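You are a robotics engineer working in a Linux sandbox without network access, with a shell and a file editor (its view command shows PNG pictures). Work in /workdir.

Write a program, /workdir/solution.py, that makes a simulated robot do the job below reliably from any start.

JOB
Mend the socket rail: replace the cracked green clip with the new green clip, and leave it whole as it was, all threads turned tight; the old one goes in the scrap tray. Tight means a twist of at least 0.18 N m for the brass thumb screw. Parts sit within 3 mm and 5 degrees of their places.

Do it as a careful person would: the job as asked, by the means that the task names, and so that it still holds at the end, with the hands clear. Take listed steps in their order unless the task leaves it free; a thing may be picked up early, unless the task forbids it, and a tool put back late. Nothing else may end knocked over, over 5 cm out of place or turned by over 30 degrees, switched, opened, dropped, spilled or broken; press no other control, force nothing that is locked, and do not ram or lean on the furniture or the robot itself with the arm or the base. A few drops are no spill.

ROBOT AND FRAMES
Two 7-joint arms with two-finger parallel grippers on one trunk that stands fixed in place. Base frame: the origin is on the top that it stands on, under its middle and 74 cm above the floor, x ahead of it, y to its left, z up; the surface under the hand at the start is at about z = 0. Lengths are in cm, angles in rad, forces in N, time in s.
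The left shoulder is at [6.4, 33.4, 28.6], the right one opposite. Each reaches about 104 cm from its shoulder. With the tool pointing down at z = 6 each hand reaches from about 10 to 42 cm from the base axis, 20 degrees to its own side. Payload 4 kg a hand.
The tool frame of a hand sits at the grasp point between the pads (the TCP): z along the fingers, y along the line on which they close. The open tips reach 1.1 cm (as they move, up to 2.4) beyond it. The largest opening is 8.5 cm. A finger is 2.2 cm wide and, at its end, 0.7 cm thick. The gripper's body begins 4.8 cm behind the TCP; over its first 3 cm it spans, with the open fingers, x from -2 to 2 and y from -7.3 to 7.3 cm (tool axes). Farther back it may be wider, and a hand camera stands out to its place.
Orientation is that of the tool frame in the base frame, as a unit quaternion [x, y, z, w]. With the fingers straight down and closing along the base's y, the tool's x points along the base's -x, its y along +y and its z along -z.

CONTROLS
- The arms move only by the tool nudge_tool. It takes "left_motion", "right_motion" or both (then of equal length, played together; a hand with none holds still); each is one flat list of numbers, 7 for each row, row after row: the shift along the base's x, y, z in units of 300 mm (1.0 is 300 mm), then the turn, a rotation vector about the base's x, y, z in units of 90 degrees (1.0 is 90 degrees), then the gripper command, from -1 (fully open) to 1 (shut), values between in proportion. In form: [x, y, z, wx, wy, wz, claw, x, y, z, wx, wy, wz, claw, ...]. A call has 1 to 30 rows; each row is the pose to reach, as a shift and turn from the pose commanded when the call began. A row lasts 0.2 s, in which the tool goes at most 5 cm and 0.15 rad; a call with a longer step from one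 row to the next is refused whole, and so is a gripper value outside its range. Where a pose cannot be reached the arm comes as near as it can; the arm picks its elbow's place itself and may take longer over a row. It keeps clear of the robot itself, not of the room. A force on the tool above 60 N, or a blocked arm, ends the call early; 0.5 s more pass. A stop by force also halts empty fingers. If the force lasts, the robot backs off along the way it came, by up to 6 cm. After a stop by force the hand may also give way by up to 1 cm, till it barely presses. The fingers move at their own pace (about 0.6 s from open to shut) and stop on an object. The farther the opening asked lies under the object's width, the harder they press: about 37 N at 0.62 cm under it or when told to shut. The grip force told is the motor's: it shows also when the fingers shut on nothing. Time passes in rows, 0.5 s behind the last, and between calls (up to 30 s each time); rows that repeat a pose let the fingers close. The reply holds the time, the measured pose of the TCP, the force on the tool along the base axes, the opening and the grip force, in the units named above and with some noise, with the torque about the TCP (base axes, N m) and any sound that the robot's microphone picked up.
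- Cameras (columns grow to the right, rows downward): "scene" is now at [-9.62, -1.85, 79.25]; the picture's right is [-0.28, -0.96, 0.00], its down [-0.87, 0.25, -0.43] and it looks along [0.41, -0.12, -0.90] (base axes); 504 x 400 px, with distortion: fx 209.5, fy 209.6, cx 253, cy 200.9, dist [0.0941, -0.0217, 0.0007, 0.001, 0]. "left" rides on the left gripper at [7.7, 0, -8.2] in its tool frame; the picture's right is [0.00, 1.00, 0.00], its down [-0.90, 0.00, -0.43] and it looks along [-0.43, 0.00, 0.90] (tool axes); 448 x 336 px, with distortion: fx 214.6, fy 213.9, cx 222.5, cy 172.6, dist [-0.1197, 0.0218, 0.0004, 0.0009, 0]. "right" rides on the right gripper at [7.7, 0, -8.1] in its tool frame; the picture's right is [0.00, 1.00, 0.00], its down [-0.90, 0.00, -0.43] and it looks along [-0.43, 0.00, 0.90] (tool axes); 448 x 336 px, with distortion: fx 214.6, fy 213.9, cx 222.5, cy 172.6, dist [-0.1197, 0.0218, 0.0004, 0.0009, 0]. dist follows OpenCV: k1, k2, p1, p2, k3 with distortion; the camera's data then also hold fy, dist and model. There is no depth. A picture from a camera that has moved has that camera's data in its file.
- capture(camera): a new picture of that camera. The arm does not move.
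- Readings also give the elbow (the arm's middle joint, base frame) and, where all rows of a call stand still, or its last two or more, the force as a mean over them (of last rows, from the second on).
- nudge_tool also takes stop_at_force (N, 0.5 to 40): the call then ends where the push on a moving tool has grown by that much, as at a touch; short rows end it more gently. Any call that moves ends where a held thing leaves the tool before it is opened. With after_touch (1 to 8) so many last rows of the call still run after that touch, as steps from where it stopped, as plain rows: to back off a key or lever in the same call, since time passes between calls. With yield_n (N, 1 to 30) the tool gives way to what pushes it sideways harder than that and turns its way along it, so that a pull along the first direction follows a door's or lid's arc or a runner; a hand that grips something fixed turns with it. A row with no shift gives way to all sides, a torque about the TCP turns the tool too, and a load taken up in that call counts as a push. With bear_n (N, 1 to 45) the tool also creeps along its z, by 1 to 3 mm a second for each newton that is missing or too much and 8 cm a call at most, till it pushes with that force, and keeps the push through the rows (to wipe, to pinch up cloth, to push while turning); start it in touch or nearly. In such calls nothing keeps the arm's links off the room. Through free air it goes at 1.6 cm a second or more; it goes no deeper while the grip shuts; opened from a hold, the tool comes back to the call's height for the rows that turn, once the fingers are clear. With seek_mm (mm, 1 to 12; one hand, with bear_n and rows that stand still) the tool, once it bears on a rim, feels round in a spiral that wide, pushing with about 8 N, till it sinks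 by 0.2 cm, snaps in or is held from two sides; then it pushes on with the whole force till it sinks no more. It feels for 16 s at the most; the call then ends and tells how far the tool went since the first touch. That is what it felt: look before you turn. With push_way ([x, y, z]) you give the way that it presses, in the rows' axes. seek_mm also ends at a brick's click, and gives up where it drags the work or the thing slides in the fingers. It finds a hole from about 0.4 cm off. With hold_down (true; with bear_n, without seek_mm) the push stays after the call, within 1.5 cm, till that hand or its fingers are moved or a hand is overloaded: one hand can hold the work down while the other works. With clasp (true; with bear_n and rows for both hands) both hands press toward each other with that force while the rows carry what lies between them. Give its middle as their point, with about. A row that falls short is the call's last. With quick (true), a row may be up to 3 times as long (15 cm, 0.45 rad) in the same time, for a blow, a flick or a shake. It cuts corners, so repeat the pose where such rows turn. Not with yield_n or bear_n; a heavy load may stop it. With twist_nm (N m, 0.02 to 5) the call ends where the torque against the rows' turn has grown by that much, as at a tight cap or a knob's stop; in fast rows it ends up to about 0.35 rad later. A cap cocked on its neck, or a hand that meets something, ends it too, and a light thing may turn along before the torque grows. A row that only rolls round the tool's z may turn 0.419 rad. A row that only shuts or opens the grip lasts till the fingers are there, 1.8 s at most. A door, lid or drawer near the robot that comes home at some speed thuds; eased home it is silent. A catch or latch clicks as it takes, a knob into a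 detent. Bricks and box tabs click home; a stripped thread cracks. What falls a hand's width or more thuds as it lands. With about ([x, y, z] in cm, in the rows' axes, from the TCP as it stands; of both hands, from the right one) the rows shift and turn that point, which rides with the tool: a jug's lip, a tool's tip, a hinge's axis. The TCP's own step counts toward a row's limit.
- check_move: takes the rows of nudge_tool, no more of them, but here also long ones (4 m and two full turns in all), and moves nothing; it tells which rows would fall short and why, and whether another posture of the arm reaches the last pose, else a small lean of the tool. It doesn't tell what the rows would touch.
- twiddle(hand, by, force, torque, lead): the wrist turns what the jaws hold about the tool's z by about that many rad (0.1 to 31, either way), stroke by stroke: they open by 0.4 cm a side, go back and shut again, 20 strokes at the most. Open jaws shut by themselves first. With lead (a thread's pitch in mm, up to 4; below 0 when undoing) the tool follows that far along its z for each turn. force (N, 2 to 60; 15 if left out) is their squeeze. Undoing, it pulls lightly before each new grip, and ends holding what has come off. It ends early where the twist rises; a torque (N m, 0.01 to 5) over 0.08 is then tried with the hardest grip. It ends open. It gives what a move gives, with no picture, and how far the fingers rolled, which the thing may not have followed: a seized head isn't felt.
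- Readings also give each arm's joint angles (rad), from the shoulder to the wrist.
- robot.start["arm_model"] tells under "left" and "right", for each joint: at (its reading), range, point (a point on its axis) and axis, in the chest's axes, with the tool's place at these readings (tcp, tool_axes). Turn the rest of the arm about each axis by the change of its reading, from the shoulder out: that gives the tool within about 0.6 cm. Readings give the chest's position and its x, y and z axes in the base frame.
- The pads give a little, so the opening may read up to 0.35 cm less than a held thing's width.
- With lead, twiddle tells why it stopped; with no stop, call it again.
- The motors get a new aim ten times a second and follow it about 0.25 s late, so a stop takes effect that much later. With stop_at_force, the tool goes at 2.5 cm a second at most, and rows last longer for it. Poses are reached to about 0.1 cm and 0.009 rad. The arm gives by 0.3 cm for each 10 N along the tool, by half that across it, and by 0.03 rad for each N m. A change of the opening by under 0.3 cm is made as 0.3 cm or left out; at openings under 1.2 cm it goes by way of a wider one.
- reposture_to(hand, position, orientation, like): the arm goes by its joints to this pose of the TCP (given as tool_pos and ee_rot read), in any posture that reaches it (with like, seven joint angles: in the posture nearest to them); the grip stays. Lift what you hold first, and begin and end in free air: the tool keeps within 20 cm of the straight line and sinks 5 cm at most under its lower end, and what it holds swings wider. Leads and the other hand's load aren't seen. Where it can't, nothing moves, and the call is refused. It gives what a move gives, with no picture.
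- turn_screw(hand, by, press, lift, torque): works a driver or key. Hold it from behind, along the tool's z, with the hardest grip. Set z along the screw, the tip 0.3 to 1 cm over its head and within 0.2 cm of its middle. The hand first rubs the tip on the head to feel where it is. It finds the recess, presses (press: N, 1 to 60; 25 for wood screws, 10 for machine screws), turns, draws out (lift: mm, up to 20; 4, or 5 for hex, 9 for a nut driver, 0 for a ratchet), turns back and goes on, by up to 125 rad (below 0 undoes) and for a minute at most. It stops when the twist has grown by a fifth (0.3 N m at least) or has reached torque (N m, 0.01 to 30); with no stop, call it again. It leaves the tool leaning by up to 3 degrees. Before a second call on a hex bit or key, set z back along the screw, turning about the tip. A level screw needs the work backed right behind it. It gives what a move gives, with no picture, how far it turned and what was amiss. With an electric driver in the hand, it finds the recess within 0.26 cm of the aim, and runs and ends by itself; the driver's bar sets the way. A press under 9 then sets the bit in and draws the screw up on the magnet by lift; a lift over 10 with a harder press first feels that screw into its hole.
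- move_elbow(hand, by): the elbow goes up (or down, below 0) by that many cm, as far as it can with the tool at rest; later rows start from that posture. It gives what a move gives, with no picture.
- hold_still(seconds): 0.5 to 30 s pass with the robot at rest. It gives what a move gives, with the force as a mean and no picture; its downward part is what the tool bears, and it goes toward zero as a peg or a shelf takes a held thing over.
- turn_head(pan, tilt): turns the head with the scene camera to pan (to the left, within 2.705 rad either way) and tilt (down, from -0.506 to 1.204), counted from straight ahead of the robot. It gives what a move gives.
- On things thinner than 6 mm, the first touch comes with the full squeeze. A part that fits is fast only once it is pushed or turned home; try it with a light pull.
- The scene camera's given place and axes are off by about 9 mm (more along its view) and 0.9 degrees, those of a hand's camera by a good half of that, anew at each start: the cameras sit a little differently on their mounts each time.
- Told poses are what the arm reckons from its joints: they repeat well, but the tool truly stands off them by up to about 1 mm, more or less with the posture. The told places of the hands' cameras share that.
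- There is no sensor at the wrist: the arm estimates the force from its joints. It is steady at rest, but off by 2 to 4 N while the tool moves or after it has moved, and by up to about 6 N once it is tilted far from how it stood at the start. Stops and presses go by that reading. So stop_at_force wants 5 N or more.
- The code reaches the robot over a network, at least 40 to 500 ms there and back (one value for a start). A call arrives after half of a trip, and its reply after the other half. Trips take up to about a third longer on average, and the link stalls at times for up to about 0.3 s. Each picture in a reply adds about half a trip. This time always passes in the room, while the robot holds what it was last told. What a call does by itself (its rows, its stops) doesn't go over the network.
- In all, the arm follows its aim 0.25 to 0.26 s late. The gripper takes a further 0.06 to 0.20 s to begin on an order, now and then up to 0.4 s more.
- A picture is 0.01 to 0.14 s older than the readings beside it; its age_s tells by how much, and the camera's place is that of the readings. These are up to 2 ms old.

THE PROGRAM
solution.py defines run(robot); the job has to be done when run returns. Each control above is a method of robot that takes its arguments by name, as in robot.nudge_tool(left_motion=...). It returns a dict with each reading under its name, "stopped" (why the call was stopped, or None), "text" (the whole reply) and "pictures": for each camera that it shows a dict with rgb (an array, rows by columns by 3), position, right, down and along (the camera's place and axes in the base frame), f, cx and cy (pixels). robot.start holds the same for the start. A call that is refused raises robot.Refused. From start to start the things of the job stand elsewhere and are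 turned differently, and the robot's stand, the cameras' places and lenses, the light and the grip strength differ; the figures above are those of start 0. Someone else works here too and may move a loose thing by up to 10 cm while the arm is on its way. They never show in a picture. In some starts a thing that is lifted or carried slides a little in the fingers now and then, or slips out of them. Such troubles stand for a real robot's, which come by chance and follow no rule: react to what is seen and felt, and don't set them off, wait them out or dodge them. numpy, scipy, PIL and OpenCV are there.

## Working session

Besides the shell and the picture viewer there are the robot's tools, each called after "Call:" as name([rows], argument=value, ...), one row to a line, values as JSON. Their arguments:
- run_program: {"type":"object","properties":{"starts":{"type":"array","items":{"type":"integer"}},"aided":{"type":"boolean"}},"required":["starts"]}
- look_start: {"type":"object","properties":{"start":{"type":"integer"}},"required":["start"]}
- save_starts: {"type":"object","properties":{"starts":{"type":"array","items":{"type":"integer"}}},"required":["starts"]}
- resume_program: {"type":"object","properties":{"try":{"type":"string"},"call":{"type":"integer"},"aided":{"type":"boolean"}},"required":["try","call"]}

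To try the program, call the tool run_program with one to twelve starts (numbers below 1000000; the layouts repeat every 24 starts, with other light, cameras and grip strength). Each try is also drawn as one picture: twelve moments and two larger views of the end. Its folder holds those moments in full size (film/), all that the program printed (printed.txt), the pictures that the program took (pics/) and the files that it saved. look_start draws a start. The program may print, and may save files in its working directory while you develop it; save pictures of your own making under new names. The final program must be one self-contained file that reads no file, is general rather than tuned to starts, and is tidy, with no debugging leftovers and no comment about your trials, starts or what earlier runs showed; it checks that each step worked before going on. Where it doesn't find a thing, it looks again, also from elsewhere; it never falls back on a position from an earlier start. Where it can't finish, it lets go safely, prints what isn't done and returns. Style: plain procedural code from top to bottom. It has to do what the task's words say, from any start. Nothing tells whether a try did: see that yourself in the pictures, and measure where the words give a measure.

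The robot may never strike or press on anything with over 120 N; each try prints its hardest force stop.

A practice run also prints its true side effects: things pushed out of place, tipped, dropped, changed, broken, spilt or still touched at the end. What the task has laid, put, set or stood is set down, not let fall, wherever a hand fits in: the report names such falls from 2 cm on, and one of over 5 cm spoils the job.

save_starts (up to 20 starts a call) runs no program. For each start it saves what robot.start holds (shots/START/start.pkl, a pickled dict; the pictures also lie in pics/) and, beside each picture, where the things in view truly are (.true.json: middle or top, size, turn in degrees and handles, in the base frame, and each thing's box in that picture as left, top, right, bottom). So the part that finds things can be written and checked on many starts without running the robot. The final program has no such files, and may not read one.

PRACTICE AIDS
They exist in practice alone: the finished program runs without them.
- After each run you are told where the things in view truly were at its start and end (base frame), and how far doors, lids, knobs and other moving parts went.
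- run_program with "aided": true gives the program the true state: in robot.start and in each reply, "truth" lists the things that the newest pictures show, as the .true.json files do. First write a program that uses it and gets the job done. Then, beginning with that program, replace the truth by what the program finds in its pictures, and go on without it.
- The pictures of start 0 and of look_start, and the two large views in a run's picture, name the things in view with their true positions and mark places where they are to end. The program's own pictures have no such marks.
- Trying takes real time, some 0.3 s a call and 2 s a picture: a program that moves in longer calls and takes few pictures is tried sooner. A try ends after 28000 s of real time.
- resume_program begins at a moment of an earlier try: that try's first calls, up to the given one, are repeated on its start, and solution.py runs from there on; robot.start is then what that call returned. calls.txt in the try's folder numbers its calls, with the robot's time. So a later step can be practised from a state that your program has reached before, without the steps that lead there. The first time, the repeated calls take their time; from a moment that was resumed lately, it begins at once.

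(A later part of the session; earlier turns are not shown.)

Call:
resume_program(try="011_start0", call=28, aided=true)

```text
start 0: the program ran to its end; ended at 660 s after 188 calls; force stops 0; side effects: none; picture: runs/014_start0/film.png
truly, at the start (base frame, cm): socket rail board middle [19.7, -17.6, 1.9], turned -72.0 degrees; red clip middle [14.6, -2.3, 3.6], turned -72.0 degrees; red-banded socket middle [14.6, -2.3, 5.6], turned -72.0 degrees; white clip middle [15.8, -5.9, 3.6], turned -72.0 degrees; white-banded socket middle [15.8, -5.9, 5.6], turned -72.0 degrees; yellow clip middle [17.0, -9.5, 3.6], turned -72.0 degrees; yellow-banded socket middle [17.0, -9.5, 5.6], turned -72.0 degrees; green clip middle [-3.0, -17.8, 1.4], turned -61.0 degrees; green-banded socket middle [18.2, -13.2, 5.6], turned -72.0 degrees; orange clip middle [19.4, -16.8, 3.6], turned -72.0 degrees; orange-banded socket middle [19.4, -16.8, 5.6], turned -72.0 degrees; blue clip middle [20.6, -20.4, 3.6], turned -72.0 degrees; blue-banded socket middle [20.6, -20.4, 5.6], turned -72.0 degrees; end stop middle [22.0, -24.6, 3.0], turned -72.0 degrees; brass thumb screw middle [22.3, -25.7, 3.8], turned -72.0 degrees; cracked green clip middle [18.2, -13.2, 3.6], turned -72.0 degrees
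truly, at the end (base frame, cm): socket rail board middle [19.6, -17.3, 1.9], turned -70.0 degrees; red clip middle [14.1, -2.2, 3.6], turned -70.0 degrees; red-banded socket middle [14.2, -2.1, 5.6], turned -70.0 degrees; white clip middle [15.4, -5.7, 3.6], turned -70.0 degrees; white-banded socket middle [15.5, -5.7, 5.6], turned -70.0 degrees; yellow clip middle [16.7, -9.3, 3.6], turned -70.0 degrees; yellow-banded socket middle [16.8, -9.3, 5.6], turned -70.0 degrees; green clip middle [30.2, -20.0, 1.4], turned -70.0 degrees; green-banded socket middle [30.2, -20.1, 3.4], turned -71.0 degrees; orange clip middle [24.7, -30.9, 3.6], turned -70.0 degrees; orange-banded socket middle [24.7, -30.9, 5.6], turned -70.0 degrees; blue clip middle [26.1, -34.5, 3.6], turned -70.0 degrees; blue-banded socket middle [26.1, -34.5, 5.6], turned -70.0 degrees; end stop middle [32.7, -29.2, 0.8], turned -72.0 degrees; brass thumb screw middle [33.1, -30.2, 2.2], turned 140.0 degrees; cracked green clip middle [23.1, -26.5, 3.6], turned -70.0 degrees
Stopped because the green socket cannot be brought to its place. Not done: move the socket to the new clip; scrap the cracked clip; slide the clips on; refit the end stop and tighten the screw; take the hands clear
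```

```bash
cd /workdir && ls && wc -l src/*.py && cat src/a_base.py
```

```text
__pycache__
dev
fk.sh
lay.py
mk.sh
pics
runs
shots
solution.py
src
start0
  176 src/a_base.py
  214 src/b_vision.py
  227 src/c_motion.py
  237 src/d_handle.py
  176 src/e_job.py
   90 src/z_dev.py
 1120 total
"""Mend the socket rail: swap the cracked green clip for the new one and put all the rest back as it was.

Lengths are in cm and angles in rad. A pose is a 4 x 4 matrix, in the base frame unless said otherwise.
A thing's own frame sits at the middle of its foot; the board's x runs along the rail to its open end.
`w` is what the program knows of the world: the last readings, and where each thing is and what carries it.
"""
from itertools import product
from types import SimpleNamespace

import cv2
import numpy as np
from numpy.linalg import inv, norm
from scipy.ndimage import map_coordinates
from scipy.optimize import least_squares
from scipy.sparse.csgraph import dijkstra
from scipy.spatial import ConvexHull
from scipy.spatial.transform import Rotation


# ---------------------------------------------------------------- geometry

def pose(x=0, y=0, z=0, yaw=0, pitch=0, roll=0):
    """A pose, or an array of poses if any argument is an array."""
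    values = np.stack(np.broadcast_arrays(x, y, z, yaw, pitch, roll), -1)
    flat = values.reshape(-1, 6)
    poses = np.tile(np.eye(4), (len(flat), 1, 1))
    poses[:, :3, :3] = Rotation.from_euler('ZYX', flat[:, 3:]).as_matrix()
    poses[:, :3, 3] = flat[:, :3]
    return poses.reshape(values.shape[:-1] + (4, 4))


def apply(place, points):
    return np.asarray(points, float) @ np.swapaxes(place[..., :3, :3], -1, -2) + place[..., None, :3, 3]


def yaw_of(place):
    return np.arctan2(place[1, 0], place[0, 0])


def lean_of(place):
    return np.arccos(np.clip(place[..., 2, 2], -1, 1))


def apart(a, b):
    """The distance and the angle between poses."""
    cosine = (np.sum(a[..., :3, :3] * b[..., :3, :3], (-1, -2)) - 1) / 2
    return norm(a[..., :3, 3] - b[..., :3, 3], axis=-1), np.arccos(np.clip(cosine, -1, 1))


def near(a, b, distance, angle):
    far, turned = apart(a, b)
    return (far < distance) & (turned < angle)


def grid(*axes):
    return np.array(list(product(*axes)), float)


def box(length, width, height, foot=np.eye(4), skin=0.0):
    """A solid: its middle, its half sizes, its corners, and a skin that the robot keeps out of."""
    half = np.array([length, width, height]) / 2
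    middle = foot @ pose(z=height / 2)
    return SimpleNamespace(middle=middle, half=half, skin=skin, corners=apply(middle, grid(*[(-1, 1)] * 3) * half))


def drum(diameter, height, foot=np.eye(4)):
    solid = box(0, 0, height, foot)
    angle, level = grid(np.arange(24) * np.pi / 12, (0, height)).T
    solid.half[:2] = diameter / 2
    solid.corners = apply(foot, np.c_[np.cos(angle) * diameter / 2, np.sin(angle) * diameter / 2, level])
    return solid


def rod(start, end, radius):
    x, y, z = np.subtract(end, start)
    return box(0, 0, norm([x, y, z]), pose(*start, np.arctan2(y, x), np.arctan2(np.hypot(x, y), z)), radius)


# ---------------------------------------------------------------- the things and the robot

BOARD_TOP = 2.2
CLIP_TOP = 1.6
HOLE = 8.5
SEATS = {'red': -16.1, 'white': -12.29, 'yellow': -8.48, 'cracked': -4.67, 'orange': -0.86, 'blue': 2.95, 'stop': 7.4}
SOCKETS = {'red': 1.8, 'white': 1.9, 'yellow': 2.0, 'green': 2.2, 'orange': 2.5, 'blue': 2.7}
CLIPS = ('red', 'white', 'yellow', 'cracked', 'orange', 'blue', 'new')
ENTRY = 9.7  # where a clip stands just clear of the rail's tip
HANGS = {'stop': 0.6, 'green socket': 1.2}  # how far the screw sinks when its stop is lifted; the stud's length
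TITLES = {'board': 'board', 'hole': 'screw hole', 'stop': 'end stop', 'screw': 'thumb screw', 'tray': 'scrap tray',
          'green socket': 'green socket', **{name: name + ' clip' for name in CLIPS}}
SHEET = pose(roll=np.radians(64)) @ pose(y=14.85)

# The first solid of a shape is the one that is looked for in pictures.
SHAPES = {
    'board': [box(39, 8.4, BOARD_TOP), box(25.1, 2, 0.9, pose(-5.45, 0, BOARD_TOP)),
              box(1.5, 5, 1.6, pose(-18.75, 0, BOARD_TOP))],
    'hole': [drum(0.66, 0.01)],
    'stop': [box(5, 3.4, CLIP_TOP)],
    'screw': [drum(2.6, 1.6, pose(z=2.8)), drum(1.2, 0.6, pose(z=2.2)), drum(0.6, 2.2)],
    'tray': [box(12.4, 9.4, 0.1, pose(z=2.5), skin=-np.inf)] + [box(13, 0.4, 2.6, pose(y=y), 0.4) for y in (-4.8, 4.8)]
            + [box(0.4, 10, 2.6, pose(x), 0.4) for x in (-6.3, 6.3)],
    'leaflet': [box(42, 29.7, 0.1, SHEET, skin=1.5), box(42, 17, 1, pose(y=8.5), skin=1.5),
                box(30, 8, 18, pose(y=13), skin=1.5)],
    **{name: [box(3.8, 3.4, CLIP_TOP), drum(0.9, 1.2, pose(z=CLIP_TOP))] for name in CLIPS},
    **{colour + ' socket': [drum(size, 1.0, pose(z=1.6)), drum(size, 3.6)] for colour, size in SOCKETS.items()},
}

HANDS = ('left', 'right')
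OTHER = {'left': 'right', 'right': 'left'}
SHOULDER = {'left': np.array([6, 33, 28.57]), 'right': np.array([6, -33, 28.57])}
WRIST_SENSE = {'left': 1, 'right': -1}  # the way the last joint turns about the tool's z
UPPER_ARM, FOREARM, WRIST = 42.08, 31.43, 30.95
WIDE_OPEN = 8.5
SLACK = 1.3  # how much wider than a thing the fingers open
DOWN = pose(roll=np.pi)
HOVER = pose(z=-6)  # from a grasp to the pose from which the hand looks before it
HEAD = rod((-16, 0, 74), (-16, 0, 84), 10)
MAST = np.linspace((1.6, 0, 11), (-17, 0, 72), 5)
TRUNK = [drum(9.2, 9), box(19.5, 7, 4, pose(-1.5, 0, 8), skin=0.5)]
TRUNK += [rod(low, high, 2.5) for low, high in zip(MAST, MAST[1:])]
TRUNK += [rod(top * (1, 1, 0), top, 4.8) for top in SHOULDER.values()]
TRUNK += [rod(top - (0, 0, 2), top, 7) for top in SHOULDER.values()]


def where(w, name):
    if name == 'table':
        return np.eye(4)
    if name in HANDS:
        place = pose(*w.told[name + '_tool_pos'])
        place[:3, :3] = Rotation.from_quat(w.told[name + '_ee_rot']).as_matrix()
        return place
    return where(w, w.on[name]) @ w.at[name]


def note(w, name, place, on=None):
    """Remember where a thing is, and with `on` what carries it from now on."""
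    w.on[name] = on or w.on.get(name, 'table')
    w.at[name] = inv(where(w, w.on[name])) @ place


def rides(w, name, carrier):
    return name == carrier or (name in w.on and rides(w, w.on[name], carrier))


def riders(w, carrier):
    return [name for name in w.on if rides(w, name, carrier)]


def on_rail(w, along):
    return where(w, 'board') @ pose(along, 0, BOARD_TOP)


def along_rail(w, name):
    return (inv(where(w, 'board')) @ where(w, name))[0, 3]


def engaged(w, name):
    """Whether the rail holds a clip or the end stop, so that it can only slide."""
    return name in (*CLIPS, 'stop') and w.on.get(name) == 'board' and along_rail(w, name) < 7.9


def corners(w, name):
    return apply(where(w, name), np.vstack([solid.corners for solid in SHAPES[name]]))


def finger_reach(opening):
    """How far the finger tips stand out beyond the TCP."""
    return np.sqrt(5.715 ** 2 - (opening / 2 - 0.71) ** 2) - 3.645


def arm_solids(w, hand):
    tool, elbow = where(w, hand), w.told[hand + '_elbow']
    wrist, palm, camera, left, right, tips = apply(tool, [(0, 0, -WRIST), (0, 0, -8), (6, 0, -13), (0, -4.5, -5),
                                                          (0, 4.5, -5), (0, 0, -3)])
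    return [rod(SHOULDER[hand], elbow, 6.5), rod(elbow, wrist, 6), rod(wrist, palm, 4.6), rod(palm, camera, 4.6),
            rod(left, right, 3.5), rod(palm, tips, 5.5)]
```

```bash
cd /workdir && cat src/b_vision.py
```

```text
# ---------------------------------------------------------------- seeing

# A colour is a range (low, high, softness) of log(R/G), log(G/B) and log brightness, each less the table's.
COLOURS = {
    'wood': ((0.12, -0.25, -3.0), (1.0, 0.34, 0.4), (0.16, 0.2, 0.3)),
    'green': ((-2.0, -0.2, -3.0), (-0.18, 1.5, 1.0), (0.2, 0.2, 0.3)),
    'blue': ((-2.0, -2.5, -3.0), (0.1, -0.2, 1.0), (0.2, 0.3, 0.3)),
    'orange': ((0.25, 0.3, -3.0), (2.0, 2.5, 1.0), (0.2, 0.25, 0.3)),
    'brass': ((-0.2, 0.4, -3.0), (0.62, 3.5, 1.0), (0.2, 0.3, 0.3)),
    'dark': ((-0.35, -0.5, -5.0), (0.14, 0.4, -0.55), (0.2, 0.2, 0.4)),
    'black': ((-0.6, -0.6, -5.0), (0.4, 0.4, -0.85), (0.3, 0.3, 0.7)),
    'shade': ((-1.0, -1.0, -5.0), (1.5, 1.5, -1.45), (0.3, 0.3, 0.9)),
    'paper': ((-0.1, -0.2, -0.7), (0.1, -0.02, 1.5), (0.1, 0.09, 0.3)),
    'steel': ((-0.16, -0.28, -1.6), (-0.015, 0.02, 1.5), (0.05, 0.1, 0.3)),
}
COLOUR_OF = {'board': 'wood', 'hole': 'shade', 'stop': 'dark', 'screw': 'brass', 'tray': 'steel', 'leaflet': 'paper',
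             'blue': 'blue', 'orange': 'orange', 'cracked': 'green', 'new': 'green', 'green socket': 'green'}

GLARE = 0.25  # pixels by which the bright surroundings eat into a dark thing

# The outline of a wide open finger and its links as the hand's camera sees it, in the tool frame.
FINGER = [[(-0.88, 4.17, -2.83), (-0.87, 4.17, 0.87), (1.06, 4.14, 0.85), (1.04, 5.03, 0.85), (0.72, 5.13, 0.46)],
          [(0.84, 5.53, -0.3), (0.92, 5.47, -2.26)],
          [(1.45, 5.15, -3.06), (1.45, 5.29, -3.17), (1.46, 5.42, -3.44)],
          [(0.98, 5.95, -3.3), (0.96, 6.59, -3.52)],
          [(1.52, 6.72, -3.67), (1.48, 6.87, -3.71), (1.42, 7.29, -4.07)]]


def new_view(w, camera, picture):
    eye = pose(*picture['position'])
    eye[:3, :3] = Rotation.from_matrix(np.c_[picture['right'], picture['down'], picture['along']]).as_matrix()
    rgb = np.asarray(picture['rgb'], np.float32)
    log = np.log(cv2.GaussianBlur(rgb, (0, 0), 0.7) + 6)
    hue = np.dstack([log[..., 0] - log[..., 1], log[..., 1] - log[..., 2], log.mean(2)])
    hue -= np.median(hue[hue[..., 2] >= np.median(hue[..., 2])], 0)
    return SimpleNamespace(camera=camera, eye=eye @ w.trim[camera], rgb=rgb, hue=hue,
                           focal=np.array([picture['f'], picture.get('fy', picture['f'])]),
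                           centre=np.array([picture['cx'], picture['cy']]), dist=picture.get('dist', [0] * 5))


def capture(w, camera):
    return new_view(w, camera, w.robot.capture(camera=camera)['pictures'][camera])


def project(view, points):
    local = (points - view.eye[:3, 3]) @ view.eye[:3, :3]
    depth = np.maximum(local[..., 2], 0.5 * np.hypot(local[..., 0], local[..., 1]) + 1e-6)
    x, y = local[..., 0] / depth, local[..., 1] / depth
    k1, k2, p1, p2, k3 = view.dist
    r2 = x * x + y * y
    gain = 1 + r2 * (k1 + r2 * (k2 + r2 * k3)) + 2 * (p1 * y + p2 * x)
    return np.stack([x * gain + p2 * r2, y * gain + p1 * r2], -1) * view.focal + view.centre


def sample(image, pixels, outside=0.0):
    return map_coordinates(image, [pixels[..., 1], pixels[..., 0]], order=1, cval=outside)


def tint(view, colour):
    """For each pixel, from 0 to 1, how much it has that colour."""
    low, high, softness = np.array(COLOURS[colour], np.float32)
    return np.clip((np.minimum(view.hue - low, high - view.hue) / softness).min(2) + 0.5, 0, 1)


def paint(view, clouds, grow=0):
    """The pixels that the convex hulls of these clouds of points cover."""
    mask = np.zeros(view.rgb.shape[:2], np.float32)
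    for points in clouds:
        ahead = points[(points - view.eye[:3, 3]) @ view.eye[:3, 2] > 0.5]
        if len(ahead) > 2:
            cv2.fillConvexPoly(mask, cv2.convexHull(np.round(project(view, ahead)).astype(np.int32)), 1)
    return cv2.dilate(mask, np.ones((2 * grow + 1,) * 2))


def clouds_of(name, place):
    return [apply(place, solid.corners) for solid in SHAPES[name]]


def hidden(w, view, name):
    """The pixels that tell nothing about a thing, because the robot or other things fill them."""
    solids = TRUNK + [solid for hand in HANDS if hand != view.camera for solid in arm_solids(w, hand)]
    ball = grid(*[(-1, -0.4, 0.4, 1)] * 3)
    ball *= 0.85 / norm(ball, axis=1)[:, None]
    clouds = [(solid.corners[:, None] + solid.skin * ball).reshape(-1, 3) for solid in solids]
    if view.camera in HANDS:
        y = w.told[view.camera + '_gripper_width'] / 2
        z = finger_reach(2 * y)
        pad = np.vstack([grid((-1.1, 1.1), (y, y + 0.8), (z, z - 5)), grid((-0.7, 0.7), [y + 1.4], (z - 1, z - 5))])
        links = np.vstack([grid((-1.9, 1.9), (y - 0.1, y + 3), [z - 4.2]), grid((-1.9, 1.9), (0.6, 7), [-7.5])])
        clouds += [apply(where(w, view.camera), part * (1, side, 1)) for part in (pad, links) for side in (-1, 1)]
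    for other in w.on:
        if not rides(w, name, other) and other not in ('board', 'hole') and (other, name) != ('tray', 'cracked'):
            clouds += clouds_of(other, where(w, other))
    return paint(view, clouds, grow=3)


def spot(w, view, name, around, spread):
    """Coarse search: the pose within `spread` of `around` at which a thing best covers its colour, or None."""
    solid = SHAPES[name][0]
    margin = np.clip(solid.half[1] / 3, 0.7, 1.0)
    ring = grid(*[np.linspace(-1, 1, 9)] * 2, [0])
    ring = ring[abs(ring).max(1) == 1]
    colour = cv2.morphologyEx(tint(view, COLOUR_OF[name]), cv2.MORPH_CLOSE, np.ones((5, 5)))
    evidence = (colour - 0.5) * (1 - hidden(w, view, name))

    def along_ring(size):
        return sample(evidence, project(view, apply(places @ solid.middle, ring * size)))

    steps = np.arange(-spread, spread, 1.5 * margin)
    seeds = grid(steps, steps)
    seeds = seeds[norm(seeds, axis=1) < spread] + around[:2, 3]
    places = pose(*seeds.T, around[2, 3])
    filled = np.maximum(along_ring(0.6 * solid.half[1]), 0).mean(1)
    order = np.argsort(along_ring(1.4 * solid.half[0]).mean(1) / 2 - filled)
    seeds = seeds[order[filled[order] > 0.12][:1500]]
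    if len(seeds) == 0:
        return None
    turn = 1.5 * margin / solid.half[0]
    yaws = yaw_of(around) + np.arange(-np.pi / 2, np.pi / 2, turn)
    guesses = np.c_[np.repeat(seeds, len(yaws), 0), np.tile(yaws, len(seeds))]
    for scale in (0.7, 0.5, 0.3, 0.15, 0):
        places = pose(guesses[:, 0], guesses[:, 1], around[2, 3], guesses[:, 2])
        score = np.mean(along_ring(solid.half - margin) - along_ring(solid.half + margin), 1)
        best = np.argsort(-score)[:12]
        guesses = (guesses[best, None] + grid(*[(-1, 0, 1)] * 3) * scale * (margin, margin, turn)).reshape(-1, 3)
    return places[best[0]] if score[best[0]] > 0.27 else None


def trace(line, step):
    """Points along a polyline, each with a second point just ahead of it."""
    run = np.r_[0, np.cumsum(norm(np.diff(line, axis=0), axis=1))]
    at = np.arange(step / 2, run[-1] - 0.02, step)[:, None] + (0, 0.01)
    return np.stack([np.interp(at, run, axis) for axis in np.transpose(line)], -1)


def outline(view, name, place):
    """The silhouette of a thing at a pose, anticlockwise in the picture, in the thing's own frame."""
    solid = SHAPES[name][0]
    rays = apply(place, solid.corners) - view.eye[:3, 3]
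    ring = ConvexHull(rays[:, :2] / -rays[:, 2:]).vertices
    return trace(solid.corners[np.r_[ring, ring[0]]], 0.07 * np.sqrt(solid.half[0]))


def edges(view, colour, blind, points, radius):
    """Where the colour ends, within `radius` pixels of each traced point: pixels, normals, in view, found."""
    pixels = project(view, points)
    along = pixels[:, 1] - pixels[:, 0]
    normals = np.c_[-along[:, 1], along[:, 0]] / (norm(along, axis=1)[:, None] + 1e-9)
    steps = np.arange(-radius - 3, radius + 3.01, 0.25)
    strips = pixels[:, :1] + normals[:, None] * steps[:, None]
    share = sample(colour, strips)
    rgb = np.stack([sample(view.rgb[..., k], strips) for k in range(3)], -1)
    covered = sample(blind, strips, 1) > 0
    fall = (share[:, :-20] - share[:, 20:]) * ~covered[:, 10:-10]
    slope = norm(rgb[:, 14:-6] - rgb[:, 6:-14], axis=2)
    peak = np.argmax(fall ** 5 * slope, 1)
    window = abs(np.arange(fall.shape[1]) - peak[:, None]) <= 8
    peak = np.argmax(slope * window, 1)
    weight = slope ** 4 * (abs(np.arange(fall.shape[1]) - peak[:, None]) <= 4) + 1e-9
    offset = weight @ steps[10:-10] / weight.sum(1) + GLARE
    found = np.max(fall * window, 1) > 0.3
    return pixels[:, 0] + normals * offset[:, None], normals, ~covered[:, len(steps) // 2], found


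def align(view, colour, blind, trace_at, guess, axes, doubt, radii):
    """Fit an outline to the picture. `doubt` is how far the pose may be off, as pose() values in `axes`.

    Gives the pose, the share of the outline in view that lies on an edge, and the share of it that is in view.
    """
    free = np.flatnonzero(doubt)
    scales = np.diag(doubt)[free]
    relative = inv(axes) @ guess
    shift = np.zeros(len(free))

    def placed(values):
        return axes @ pose(*(values @ scales)) @ relative

    def misfit(values):
        return np.sum((project(view, apply(placed(values), points[:, 0])) - pixels) * normals, 1)

    for radius in radii:
        points = trace_at(placed(shift))
        pixels, normals, shown, found = edges(view, colour, blind, apply(placed(shift), points), radius)
        shift = least_squares(lambda values: np.r_[misfit(values)[found & shown], np.tile(values, 9) * 0.2], shift,
                              loss='cauchy', f_scale=radius / 3, max_nfev=12).x
    matched = found & shown & (abs(misfit(shift)) < 1.5)
    return placed(shift), matched.sum() / max(shown.sum(), 20), shown.mean()


def fit(w, view, name, guess, doubt=0.5):
    """Fine search: the pose of a resting thing near `guess`, and from 0 to 1 how well the picture bears it out."""
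    first = np.clip(round(1.5 * doubt * view.focal[0] / norm(guess[:3, 3] - view.eye[:3, 3])), 4, 30)
    freedom = (1, 0, 0, 0, 0, 0) if engaged(w, name) else (1, 1, 0, 0.5 / SHAPES[name][0].half[0], 0, 0)
    place, support, _ = align(view, tint(view, COLOUR_OF[name]), hidden(w, view, name),
                              lambda at: outline(view, name, at), guess, pose(*guess[:3, 3], yaw_of(guess)),
                              doubt * np.array(freedom), (first, first // 2 + 1, 3, 2))
    return place, support


def calibrate(w, hand, views):
    """Find how a hand's camera really sits from the outline of the open fingers, which all its views share."""
    view = SimpleNamespace(**vars(views[-1]))
    view.rgb = np.mean([each.rgb for each in views], 0)
    view.hue = np.mean([each.hue for each in views], 0)
    lines = [np.array(line)[::-side] * (1, side, 1) for line in FINGER for side in (1, -1)]
    points = np.vstack([trace(line, 0.04)[2:-2] for line in lines])
    tool, black = where(w, hand), tint(view, 'black')
    seen, support, _ = align(view, black, 0 * black, lambda at: points, tool, view.eye,
                             (0.4, 0.4, 0.6, 0.01, 0.01, 0.01), (24, 18, 12, 8, 4, 2, 2))
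    if support > 0.85:
        w.trim[hand] = inv(view.eye) @ tool @ inv(seen) @ view.eye
    return support > 0.85
```

```bash
cd /workdir && cat src/c_motion.py
```

```text
# ---------------------------------------------------------------- moving

def to_arm(hand, tools):
    """Tool poses as their arm sees them: the wrist's bearing and distance, the TCP's height, pitch, lean and roll."""
    x, y, _ = (tools[:, :3, 3] - WRIST * tools[:, :3, 2] - SHOULDER[hand]).T
    angles = Rotation.from_matrix((pose(yaw=-np.arctan2(y, x)) @ tools @ DOWN)[:, :3, :3]).as_euler('YXZ')
    return np.c_[np.arctan2(y, x), np.hypot(x, y), tools[:, 2, 3], angles]


def from_arm(hand, values):
    tools = pose(z=values[:, 2], yaw=values[:, 0])
    wrist = SHOULDER[hand][:2] + values[:, 1:2] * tools[:, :2, 0]
    tools[:, :3, :3] = tools[:, :3, :3] @ Rotation.from_euler('YXZ', values[:, 3:]).as_matrix() @ DOWN[:3, :3]
    tools[:, :2, 3] = wrist + WRIST * tools[:, :2, 2]
    return tools


def stretch(hand, tools):
    return norm(tools[:, :3, 3] - WRIST * tools[:, :3, 2] - SHOULDER[hand], axis=1)


def elbow_for(hand, tools):
    """Where the elbow is at these tool poses when it stands as high as it can."""
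    x, y, z = (tools[:, :3, 3] - WRIST * tools[:, :3, 2] - SHOULDER[hand]).T
    span = stretch(hand, tools)
    rise = np.arccos(np.clip((UPPER_ARM ** 2 + span ** 2 - FOREARM ** 2) / (2 * UPPER_ARM * span), -1, 1))
    return SHOULDER[hand] + UPPER_ARM * pose(yaw=np.arctan2(y, x), pitch=-rise - np.arcsin(z / span))[:, :3, 0]


def way_to(w, hand, tools):
    """How much work it is to get the hand to these poses, the other hand's making way included."""
    change = to_arm(hand, tools) - to_arm(hand, where(w, hand)[None])
    return abs(change) @ (0.2, 0.005, 0.005, 0.2, 0.2, 0.2) + (0 if w.parked[OTHER[hand]] else 0.7)


def room_around(w, points, fixed, ignore=None):
    """The distance from points to the nearest of the fixed solids and the things, save what `ignore` carries."""
    solids = [(solid.middle, solid) for solid in fixed]
    for name in w.on:
        if not rides(w, name, ignore):
            place = where(w, name)
            solids += [(place @ solid.middle, solid) for solid in SHAPES[name]]
    flat = np.ascontiguousarray(points.reshape(-1, 3).T)
    room = np.full(flat.shape[1], np.inf)
    for middle, solid in solids:
        beyond = np.maximum(abs(middle[:3, :3].T @ (flat - middle[:3, 3:])) - solid.half[:, None], 0)
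        room = np.minimum(room, np.sqrt((beyond * beyond).sum(0)) - solid.skin)
    return room.reshape(points.shape[:-1])


def hand_balls(opening):
    """The hand as balls in the tool frame: x, y, z, radius."""
    y, z = opening / 2, finger_reach(opening)
    side = np.array([(0.8, y + 0.35, z - 0.3, 0.35), (-0.8, y + 0.35, z - 0.3, 0.35), (0, y + 0.7, z - 1.6, 0.8),
                     (0, y + 0.7, z - 3, 0.9), (1.2, y + 0.6, z - 4.7, 0.9), (-1.2, y + 0.6, z - 4.7, 0.9),
                     (0, y + 2, z - 5.6, 1.4), (0, 5.2, -8, 1.8), (5.5, 2.5, -17, 3)])
    middle = [(0, 0, -10.5, 4.3), (0, 0, -15, 4.6), (0, 0, -20, 4.6), (0, 0, -25, 4.8), (7.7, 0, -9.5, 2.5),
              (6, 0, -12.5, 2.5)]
    return np.vstack([side, side * (1, -1, 1, 1), middle])


def load_balls(w, hand):
    """What the hand holds, as balls in the tool frame."""
    lattice = grid((-1, 0, 1), (-1, 0, 1), (-1, 1))
    points = [point for name in riders(w, hand) for solid in SHAPES[name]
              for point in apply(inv(where(w, hand)) @ where(w, name) @ solid.middle, lattice * solid.half)]
    return np.c_[np.reshape(points, (-1, 3)), np.zeros(len(points))]


def clearance(w, hand, tools, balls, ignore=None, alone=False):
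    """For each tool pose, the room round the arm and the hand's balls; below 0 where it collides or can't reach."""
    shoulder, span = SHOULDER[hand], stretch(hand, tools)
    bearing, _, _, _, lean, roll = to_arm(hand, tools).T
    wrist, elbow = tools[:, :3, 3] - WRIST * tools[:, :3, 2], elbow_for(hand, tools)
    elbow_ahead = np.sum((elbow - shoulder) * pose(yaw=bearing)[:, :3, 0], 1)
    result = np.min([3 * (span - 24.6), 3 * (72.9 - span), 30 * (2.85 - abs(bearing)), elbow_ahead - 1,
                     30 * (2.85 - abs(roll) - abs(lean)), np.sum((wrist - elbow) * tools[:, :3, 2], 1) + 12], 0)
    able = result > -8
    wrist, elbow, along = wrist[able, None], elbow[able, None], np.linspace(0, 1, 6)[:, None]
    points = np.concatenate([apply(tools[able], balls[:, :3]), wrist + along * (elbow - wrist),
                             elbow + along[1:4] * (shoulder - elbow)], 1)
    radii = np.r_[balls[:, 3], [6] * 9]
    fixed = TRUNK + [HEAD] + ([] if alone else arm_solids(w, OTHER[hand]))
    room = np.min([room_around(w, points, fixed, ignore or hand),
                   points[..., 2], (w.wall_offsets - points[..., :2] @ w.wall_normals.T).min(2)], 0)
    result[able] = np.minimum(result[able], (room - radii).min(1))
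    return result


def follow(w, hand, tools, opening=None, **options):
    """Send the tool through poses, one a row. False if the arm was stopped or fell short."""
    if opening is not None:
        w.jaws[hand] = opening
    for first in range(0, len(tools), 20):
        start, part = where(w, hand), np.asarray(tools)[first:first + 20]
        turns = Rotation.from_matrix(part[:, :3, :3] @ start[:3, :3].T).as_rotvec()
        rows = np.c_[(part[:, :3, 3] - start[:3, 3]) / 30, turns / (np.pi / 2),
                     np.full(len(part), 1 - 2 * w.jaws[hand] / WIDE_OPEN)]
        w.told = w.robot.nudge_tool(**{hand + '_motion': np.vstack([rows, rows[-1]]).ravel().tolist()}, **options)
        if w.told['stopped'] or not near(where(w, hand), part[-1], 0.6, 0.05):
            return False
    return True


def line(start, goal, step):
    distance, angle = apart(start, goal)
    share = np.linspace(0, 1, int(max(distance / step, angle / 0.12)) + 2)[1:, None]
    turn = Rotation.from_matrix(goal[:3, :3] @ start[:3, :3].T).as_rotvec()
    tools = pose(*(start[:3, 3] + share * (goal[:3, 3] - start[:3, 3])).T)
    tools[:, :3, :3] = Rotation.from_rotvec(share * turn).as_matrix() @ start[:3, :3]
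    return tools


def glide(w, hand, goal, step=2.0, **options):
    return follow(w, hand, line(where(w, hand), goal, step), **options)


def set_jaws(w, hand, opening):
    if opening != w.jaws[hand]:
        follow(w, hand, [where(w, hand)] * 3, opening)


def sweep(hand, keys, step):
    """Tool poses along the legs between key poses, which are given as the arm sees them, with a halt at each."""
    legs = [keys[:1]]
    for a, b in zip(keys, keys[1:]):
        rough = from_arm(hand, np.linspace(a, b, 6))
        distance, angle = apart(rough[1:], rough[:-1])
        count = 5 * max(distance.max() / step, angle.max() / min(0.13, 0.08 * step))
        if count > 0.02:
            legs += [np.linspace(a, b, int(count) + 2)[1:], [b]]
    return from_arm(hand, np.vstack(legs + [keys[-1]]))


def route(w, hand, start, goal, opening):
    """Key poses of a short and low free way from start to goal, or None. Legs are checked only as they are needed."""
    ends = np.array([start, goal])
    a, b = to_arm(hand, ends)
    balls = np.vstack([hand_balls(opening), load_balls(w, hand)])
    margin, height_cost = (0.6, 0.3) if riders(w, hand) else (1.5, 0.01)
    room = clearance(w, hand, ends, balls)
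    if room[1] < -0.1:
        return None

    def free(tools):
        gone = norm(tools[:, None, :2, 3] - ends[:, :2, 3], axis=2)
        wanted = (np.minimum(room / 2, room - 0.05) + gone * margin / 8).min(1)
        return clearance(w, hand, tools, balls) >= np.minimum(wanted, margin)

    chance = np.random.default_rng(0)
    keys = a + chance.random((500, 6)) * (b - a) + chance.normal(size=(500, 6)) * (0.25, 9, 0, 0.15, 0.1, 0.6)
    keys = np.r_[[a, b] * 11, keys * (1, 1, 0, 1, 1, 1)]
    lifts = np.resize(np.repeat((0, 1.2, 2.4, 4, 6, 8, 11, 15, 20, 26, 34), 2), len(keys))
    keys[:, 2] = np.maximum(keys[:, 2], min(a[2], b[2]) + lifts)
    keys = keys[free(from_arm(hand, keys)) & (keys[:, 1] > 15) & (abs(keys[:, 5]) < np.pi)]
    heights = keys[:, 2] - keys[:, 2].min()
    costs = norm((keys[:, None] - keys) * (40, 1, 1, 30, 30, 10), axis=2)
    costs = 5 + costs * (1 + height_cost * np.maximum(heights[:, None], heights))
    for _ in range(700):
        towards_goal = dijkstra(costs.T.copy(), indices=1, return_predecessors=True)[1]
        path = [0]
        while towards_goal[path[-1]] >= 0:
            path.append(towards_goal[path[-1]])
        blocked = [leg for leg in zip(path, path[1:]) if not free(sweep(hand, keys[[*leg]], 1.2)).all()]
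        if not blocked:
            return keys[path] if len(path) > 1 else None
        for leg in blocked:
            costs[leg] = np.inf
            costs[[*leg]] += 1
    return None


def travel(w, hand, goal, opening=None):
    """Take the hand, and what it holds, round everything to a pose. False if it didn't get there."""
    opening = opening or w.jaws[hand]
    if opening < w.jaws[hand] and where(w, hand)[2, 3] > 12:
        set_jaws(w, hand, opening)
    keys = route(w, hand, where(w, hand), goal, w.told[hand + '_gripper_width'])
    w.parked[hand] = False
    if keys is None:
        return False
    tools = sweep(hand, keys, 2.0 if riders(w, hand) else 4.0)
    for part in np.array_split(tools, len(tools) // 16 + 1):
        if not follow(w, hand, part):
            return False
        sag = elbow_for(hand, part)[-1] - w.told[hand + '_elbow']
        if norm(sag) > 9:
            w.told = w.robot.move_elbow(hand=hand, by=sag[2])
    set_jaws(w, hand, opening)
    return True


def park(w, hand):
    """Take a hand as far out of the other's way as the room allows."""
    if w.parked[hand]:
        return
    tools = from_arm(hand, grid(np.arange(-1.5, 1.6, 0.25), (26, 36), (16, 32), [0], [0], [0]))
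    work = np.vstack([corners(w, name)[:, :2] for name in ('board', 'tray', 'new') if name in w.on])
    swept = np.linspace(work, SHOULDER[OTHER[hand]][:2], 8).reshape(-1, 2)
    away = norm(tools[:, None, :2, 3] - swept, axis=2).min(1)
    room = clearance(w, hand, tools, hand_balls(WIDE_OPEN))
    merit = np.minimum(away, 32) / 4 + np.minimum(room, 3) / 4 - way_to(w, hand, tools)
    if not any(room[k] > 0.6 and travel(w, hand, tools[k]) for k in np.argsort(-merit)):
        raise RuntimeError(f'the {hand} hand finds no way to a resting place')
    w.parked[hand] = True


def visit(w, point, distance, hands=HANDS, skip=0):
    """Bring a hand's camera over a point on the table. Gives the hand, or None if no hand can look there."""
    yaw, pitch = grid(np.arange(12) * np.pi / 6, (-0.5, -0.25, 0, 0.25, 0.5, 0.75)).T
    tools = pose(*point[:2], 2, yaw, -pitch) @ DOWN @ pose(z=-distance)
    eyes = apply(tools, [(7.7, 0, -8.2)])
    sight = eyes + np.linspace(0, 0.85, 12)[:, None] * ((*point[:2], 2) - eyes)
    open_sight = np.minimum(room_around(w, sight, TRUNK).min(1), 3)
    options = []
    for hand in hands:
        room = np.clip(clearance(w, hand, tools, hand_balls(WIDE_OPEN), alone=True) - 0.6, 0, 4)
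        cramped = np.maximum(32 - stretch(hand, tools), 0) / 8
        cost = way_to(w, hand, tools) + abs(pitch - 0.25) + cramped - open_sight - room / 2
        options += [(cost[k], hand, k) for k in np.flatnonzero(room)]
    for _, hand, k in sorted(options)[skip:skip + 4]:
        park(w, OTHER[hand])
        if travel(w, hand, tools[k], WIDE_OPEN):
            return hand
    return None
```

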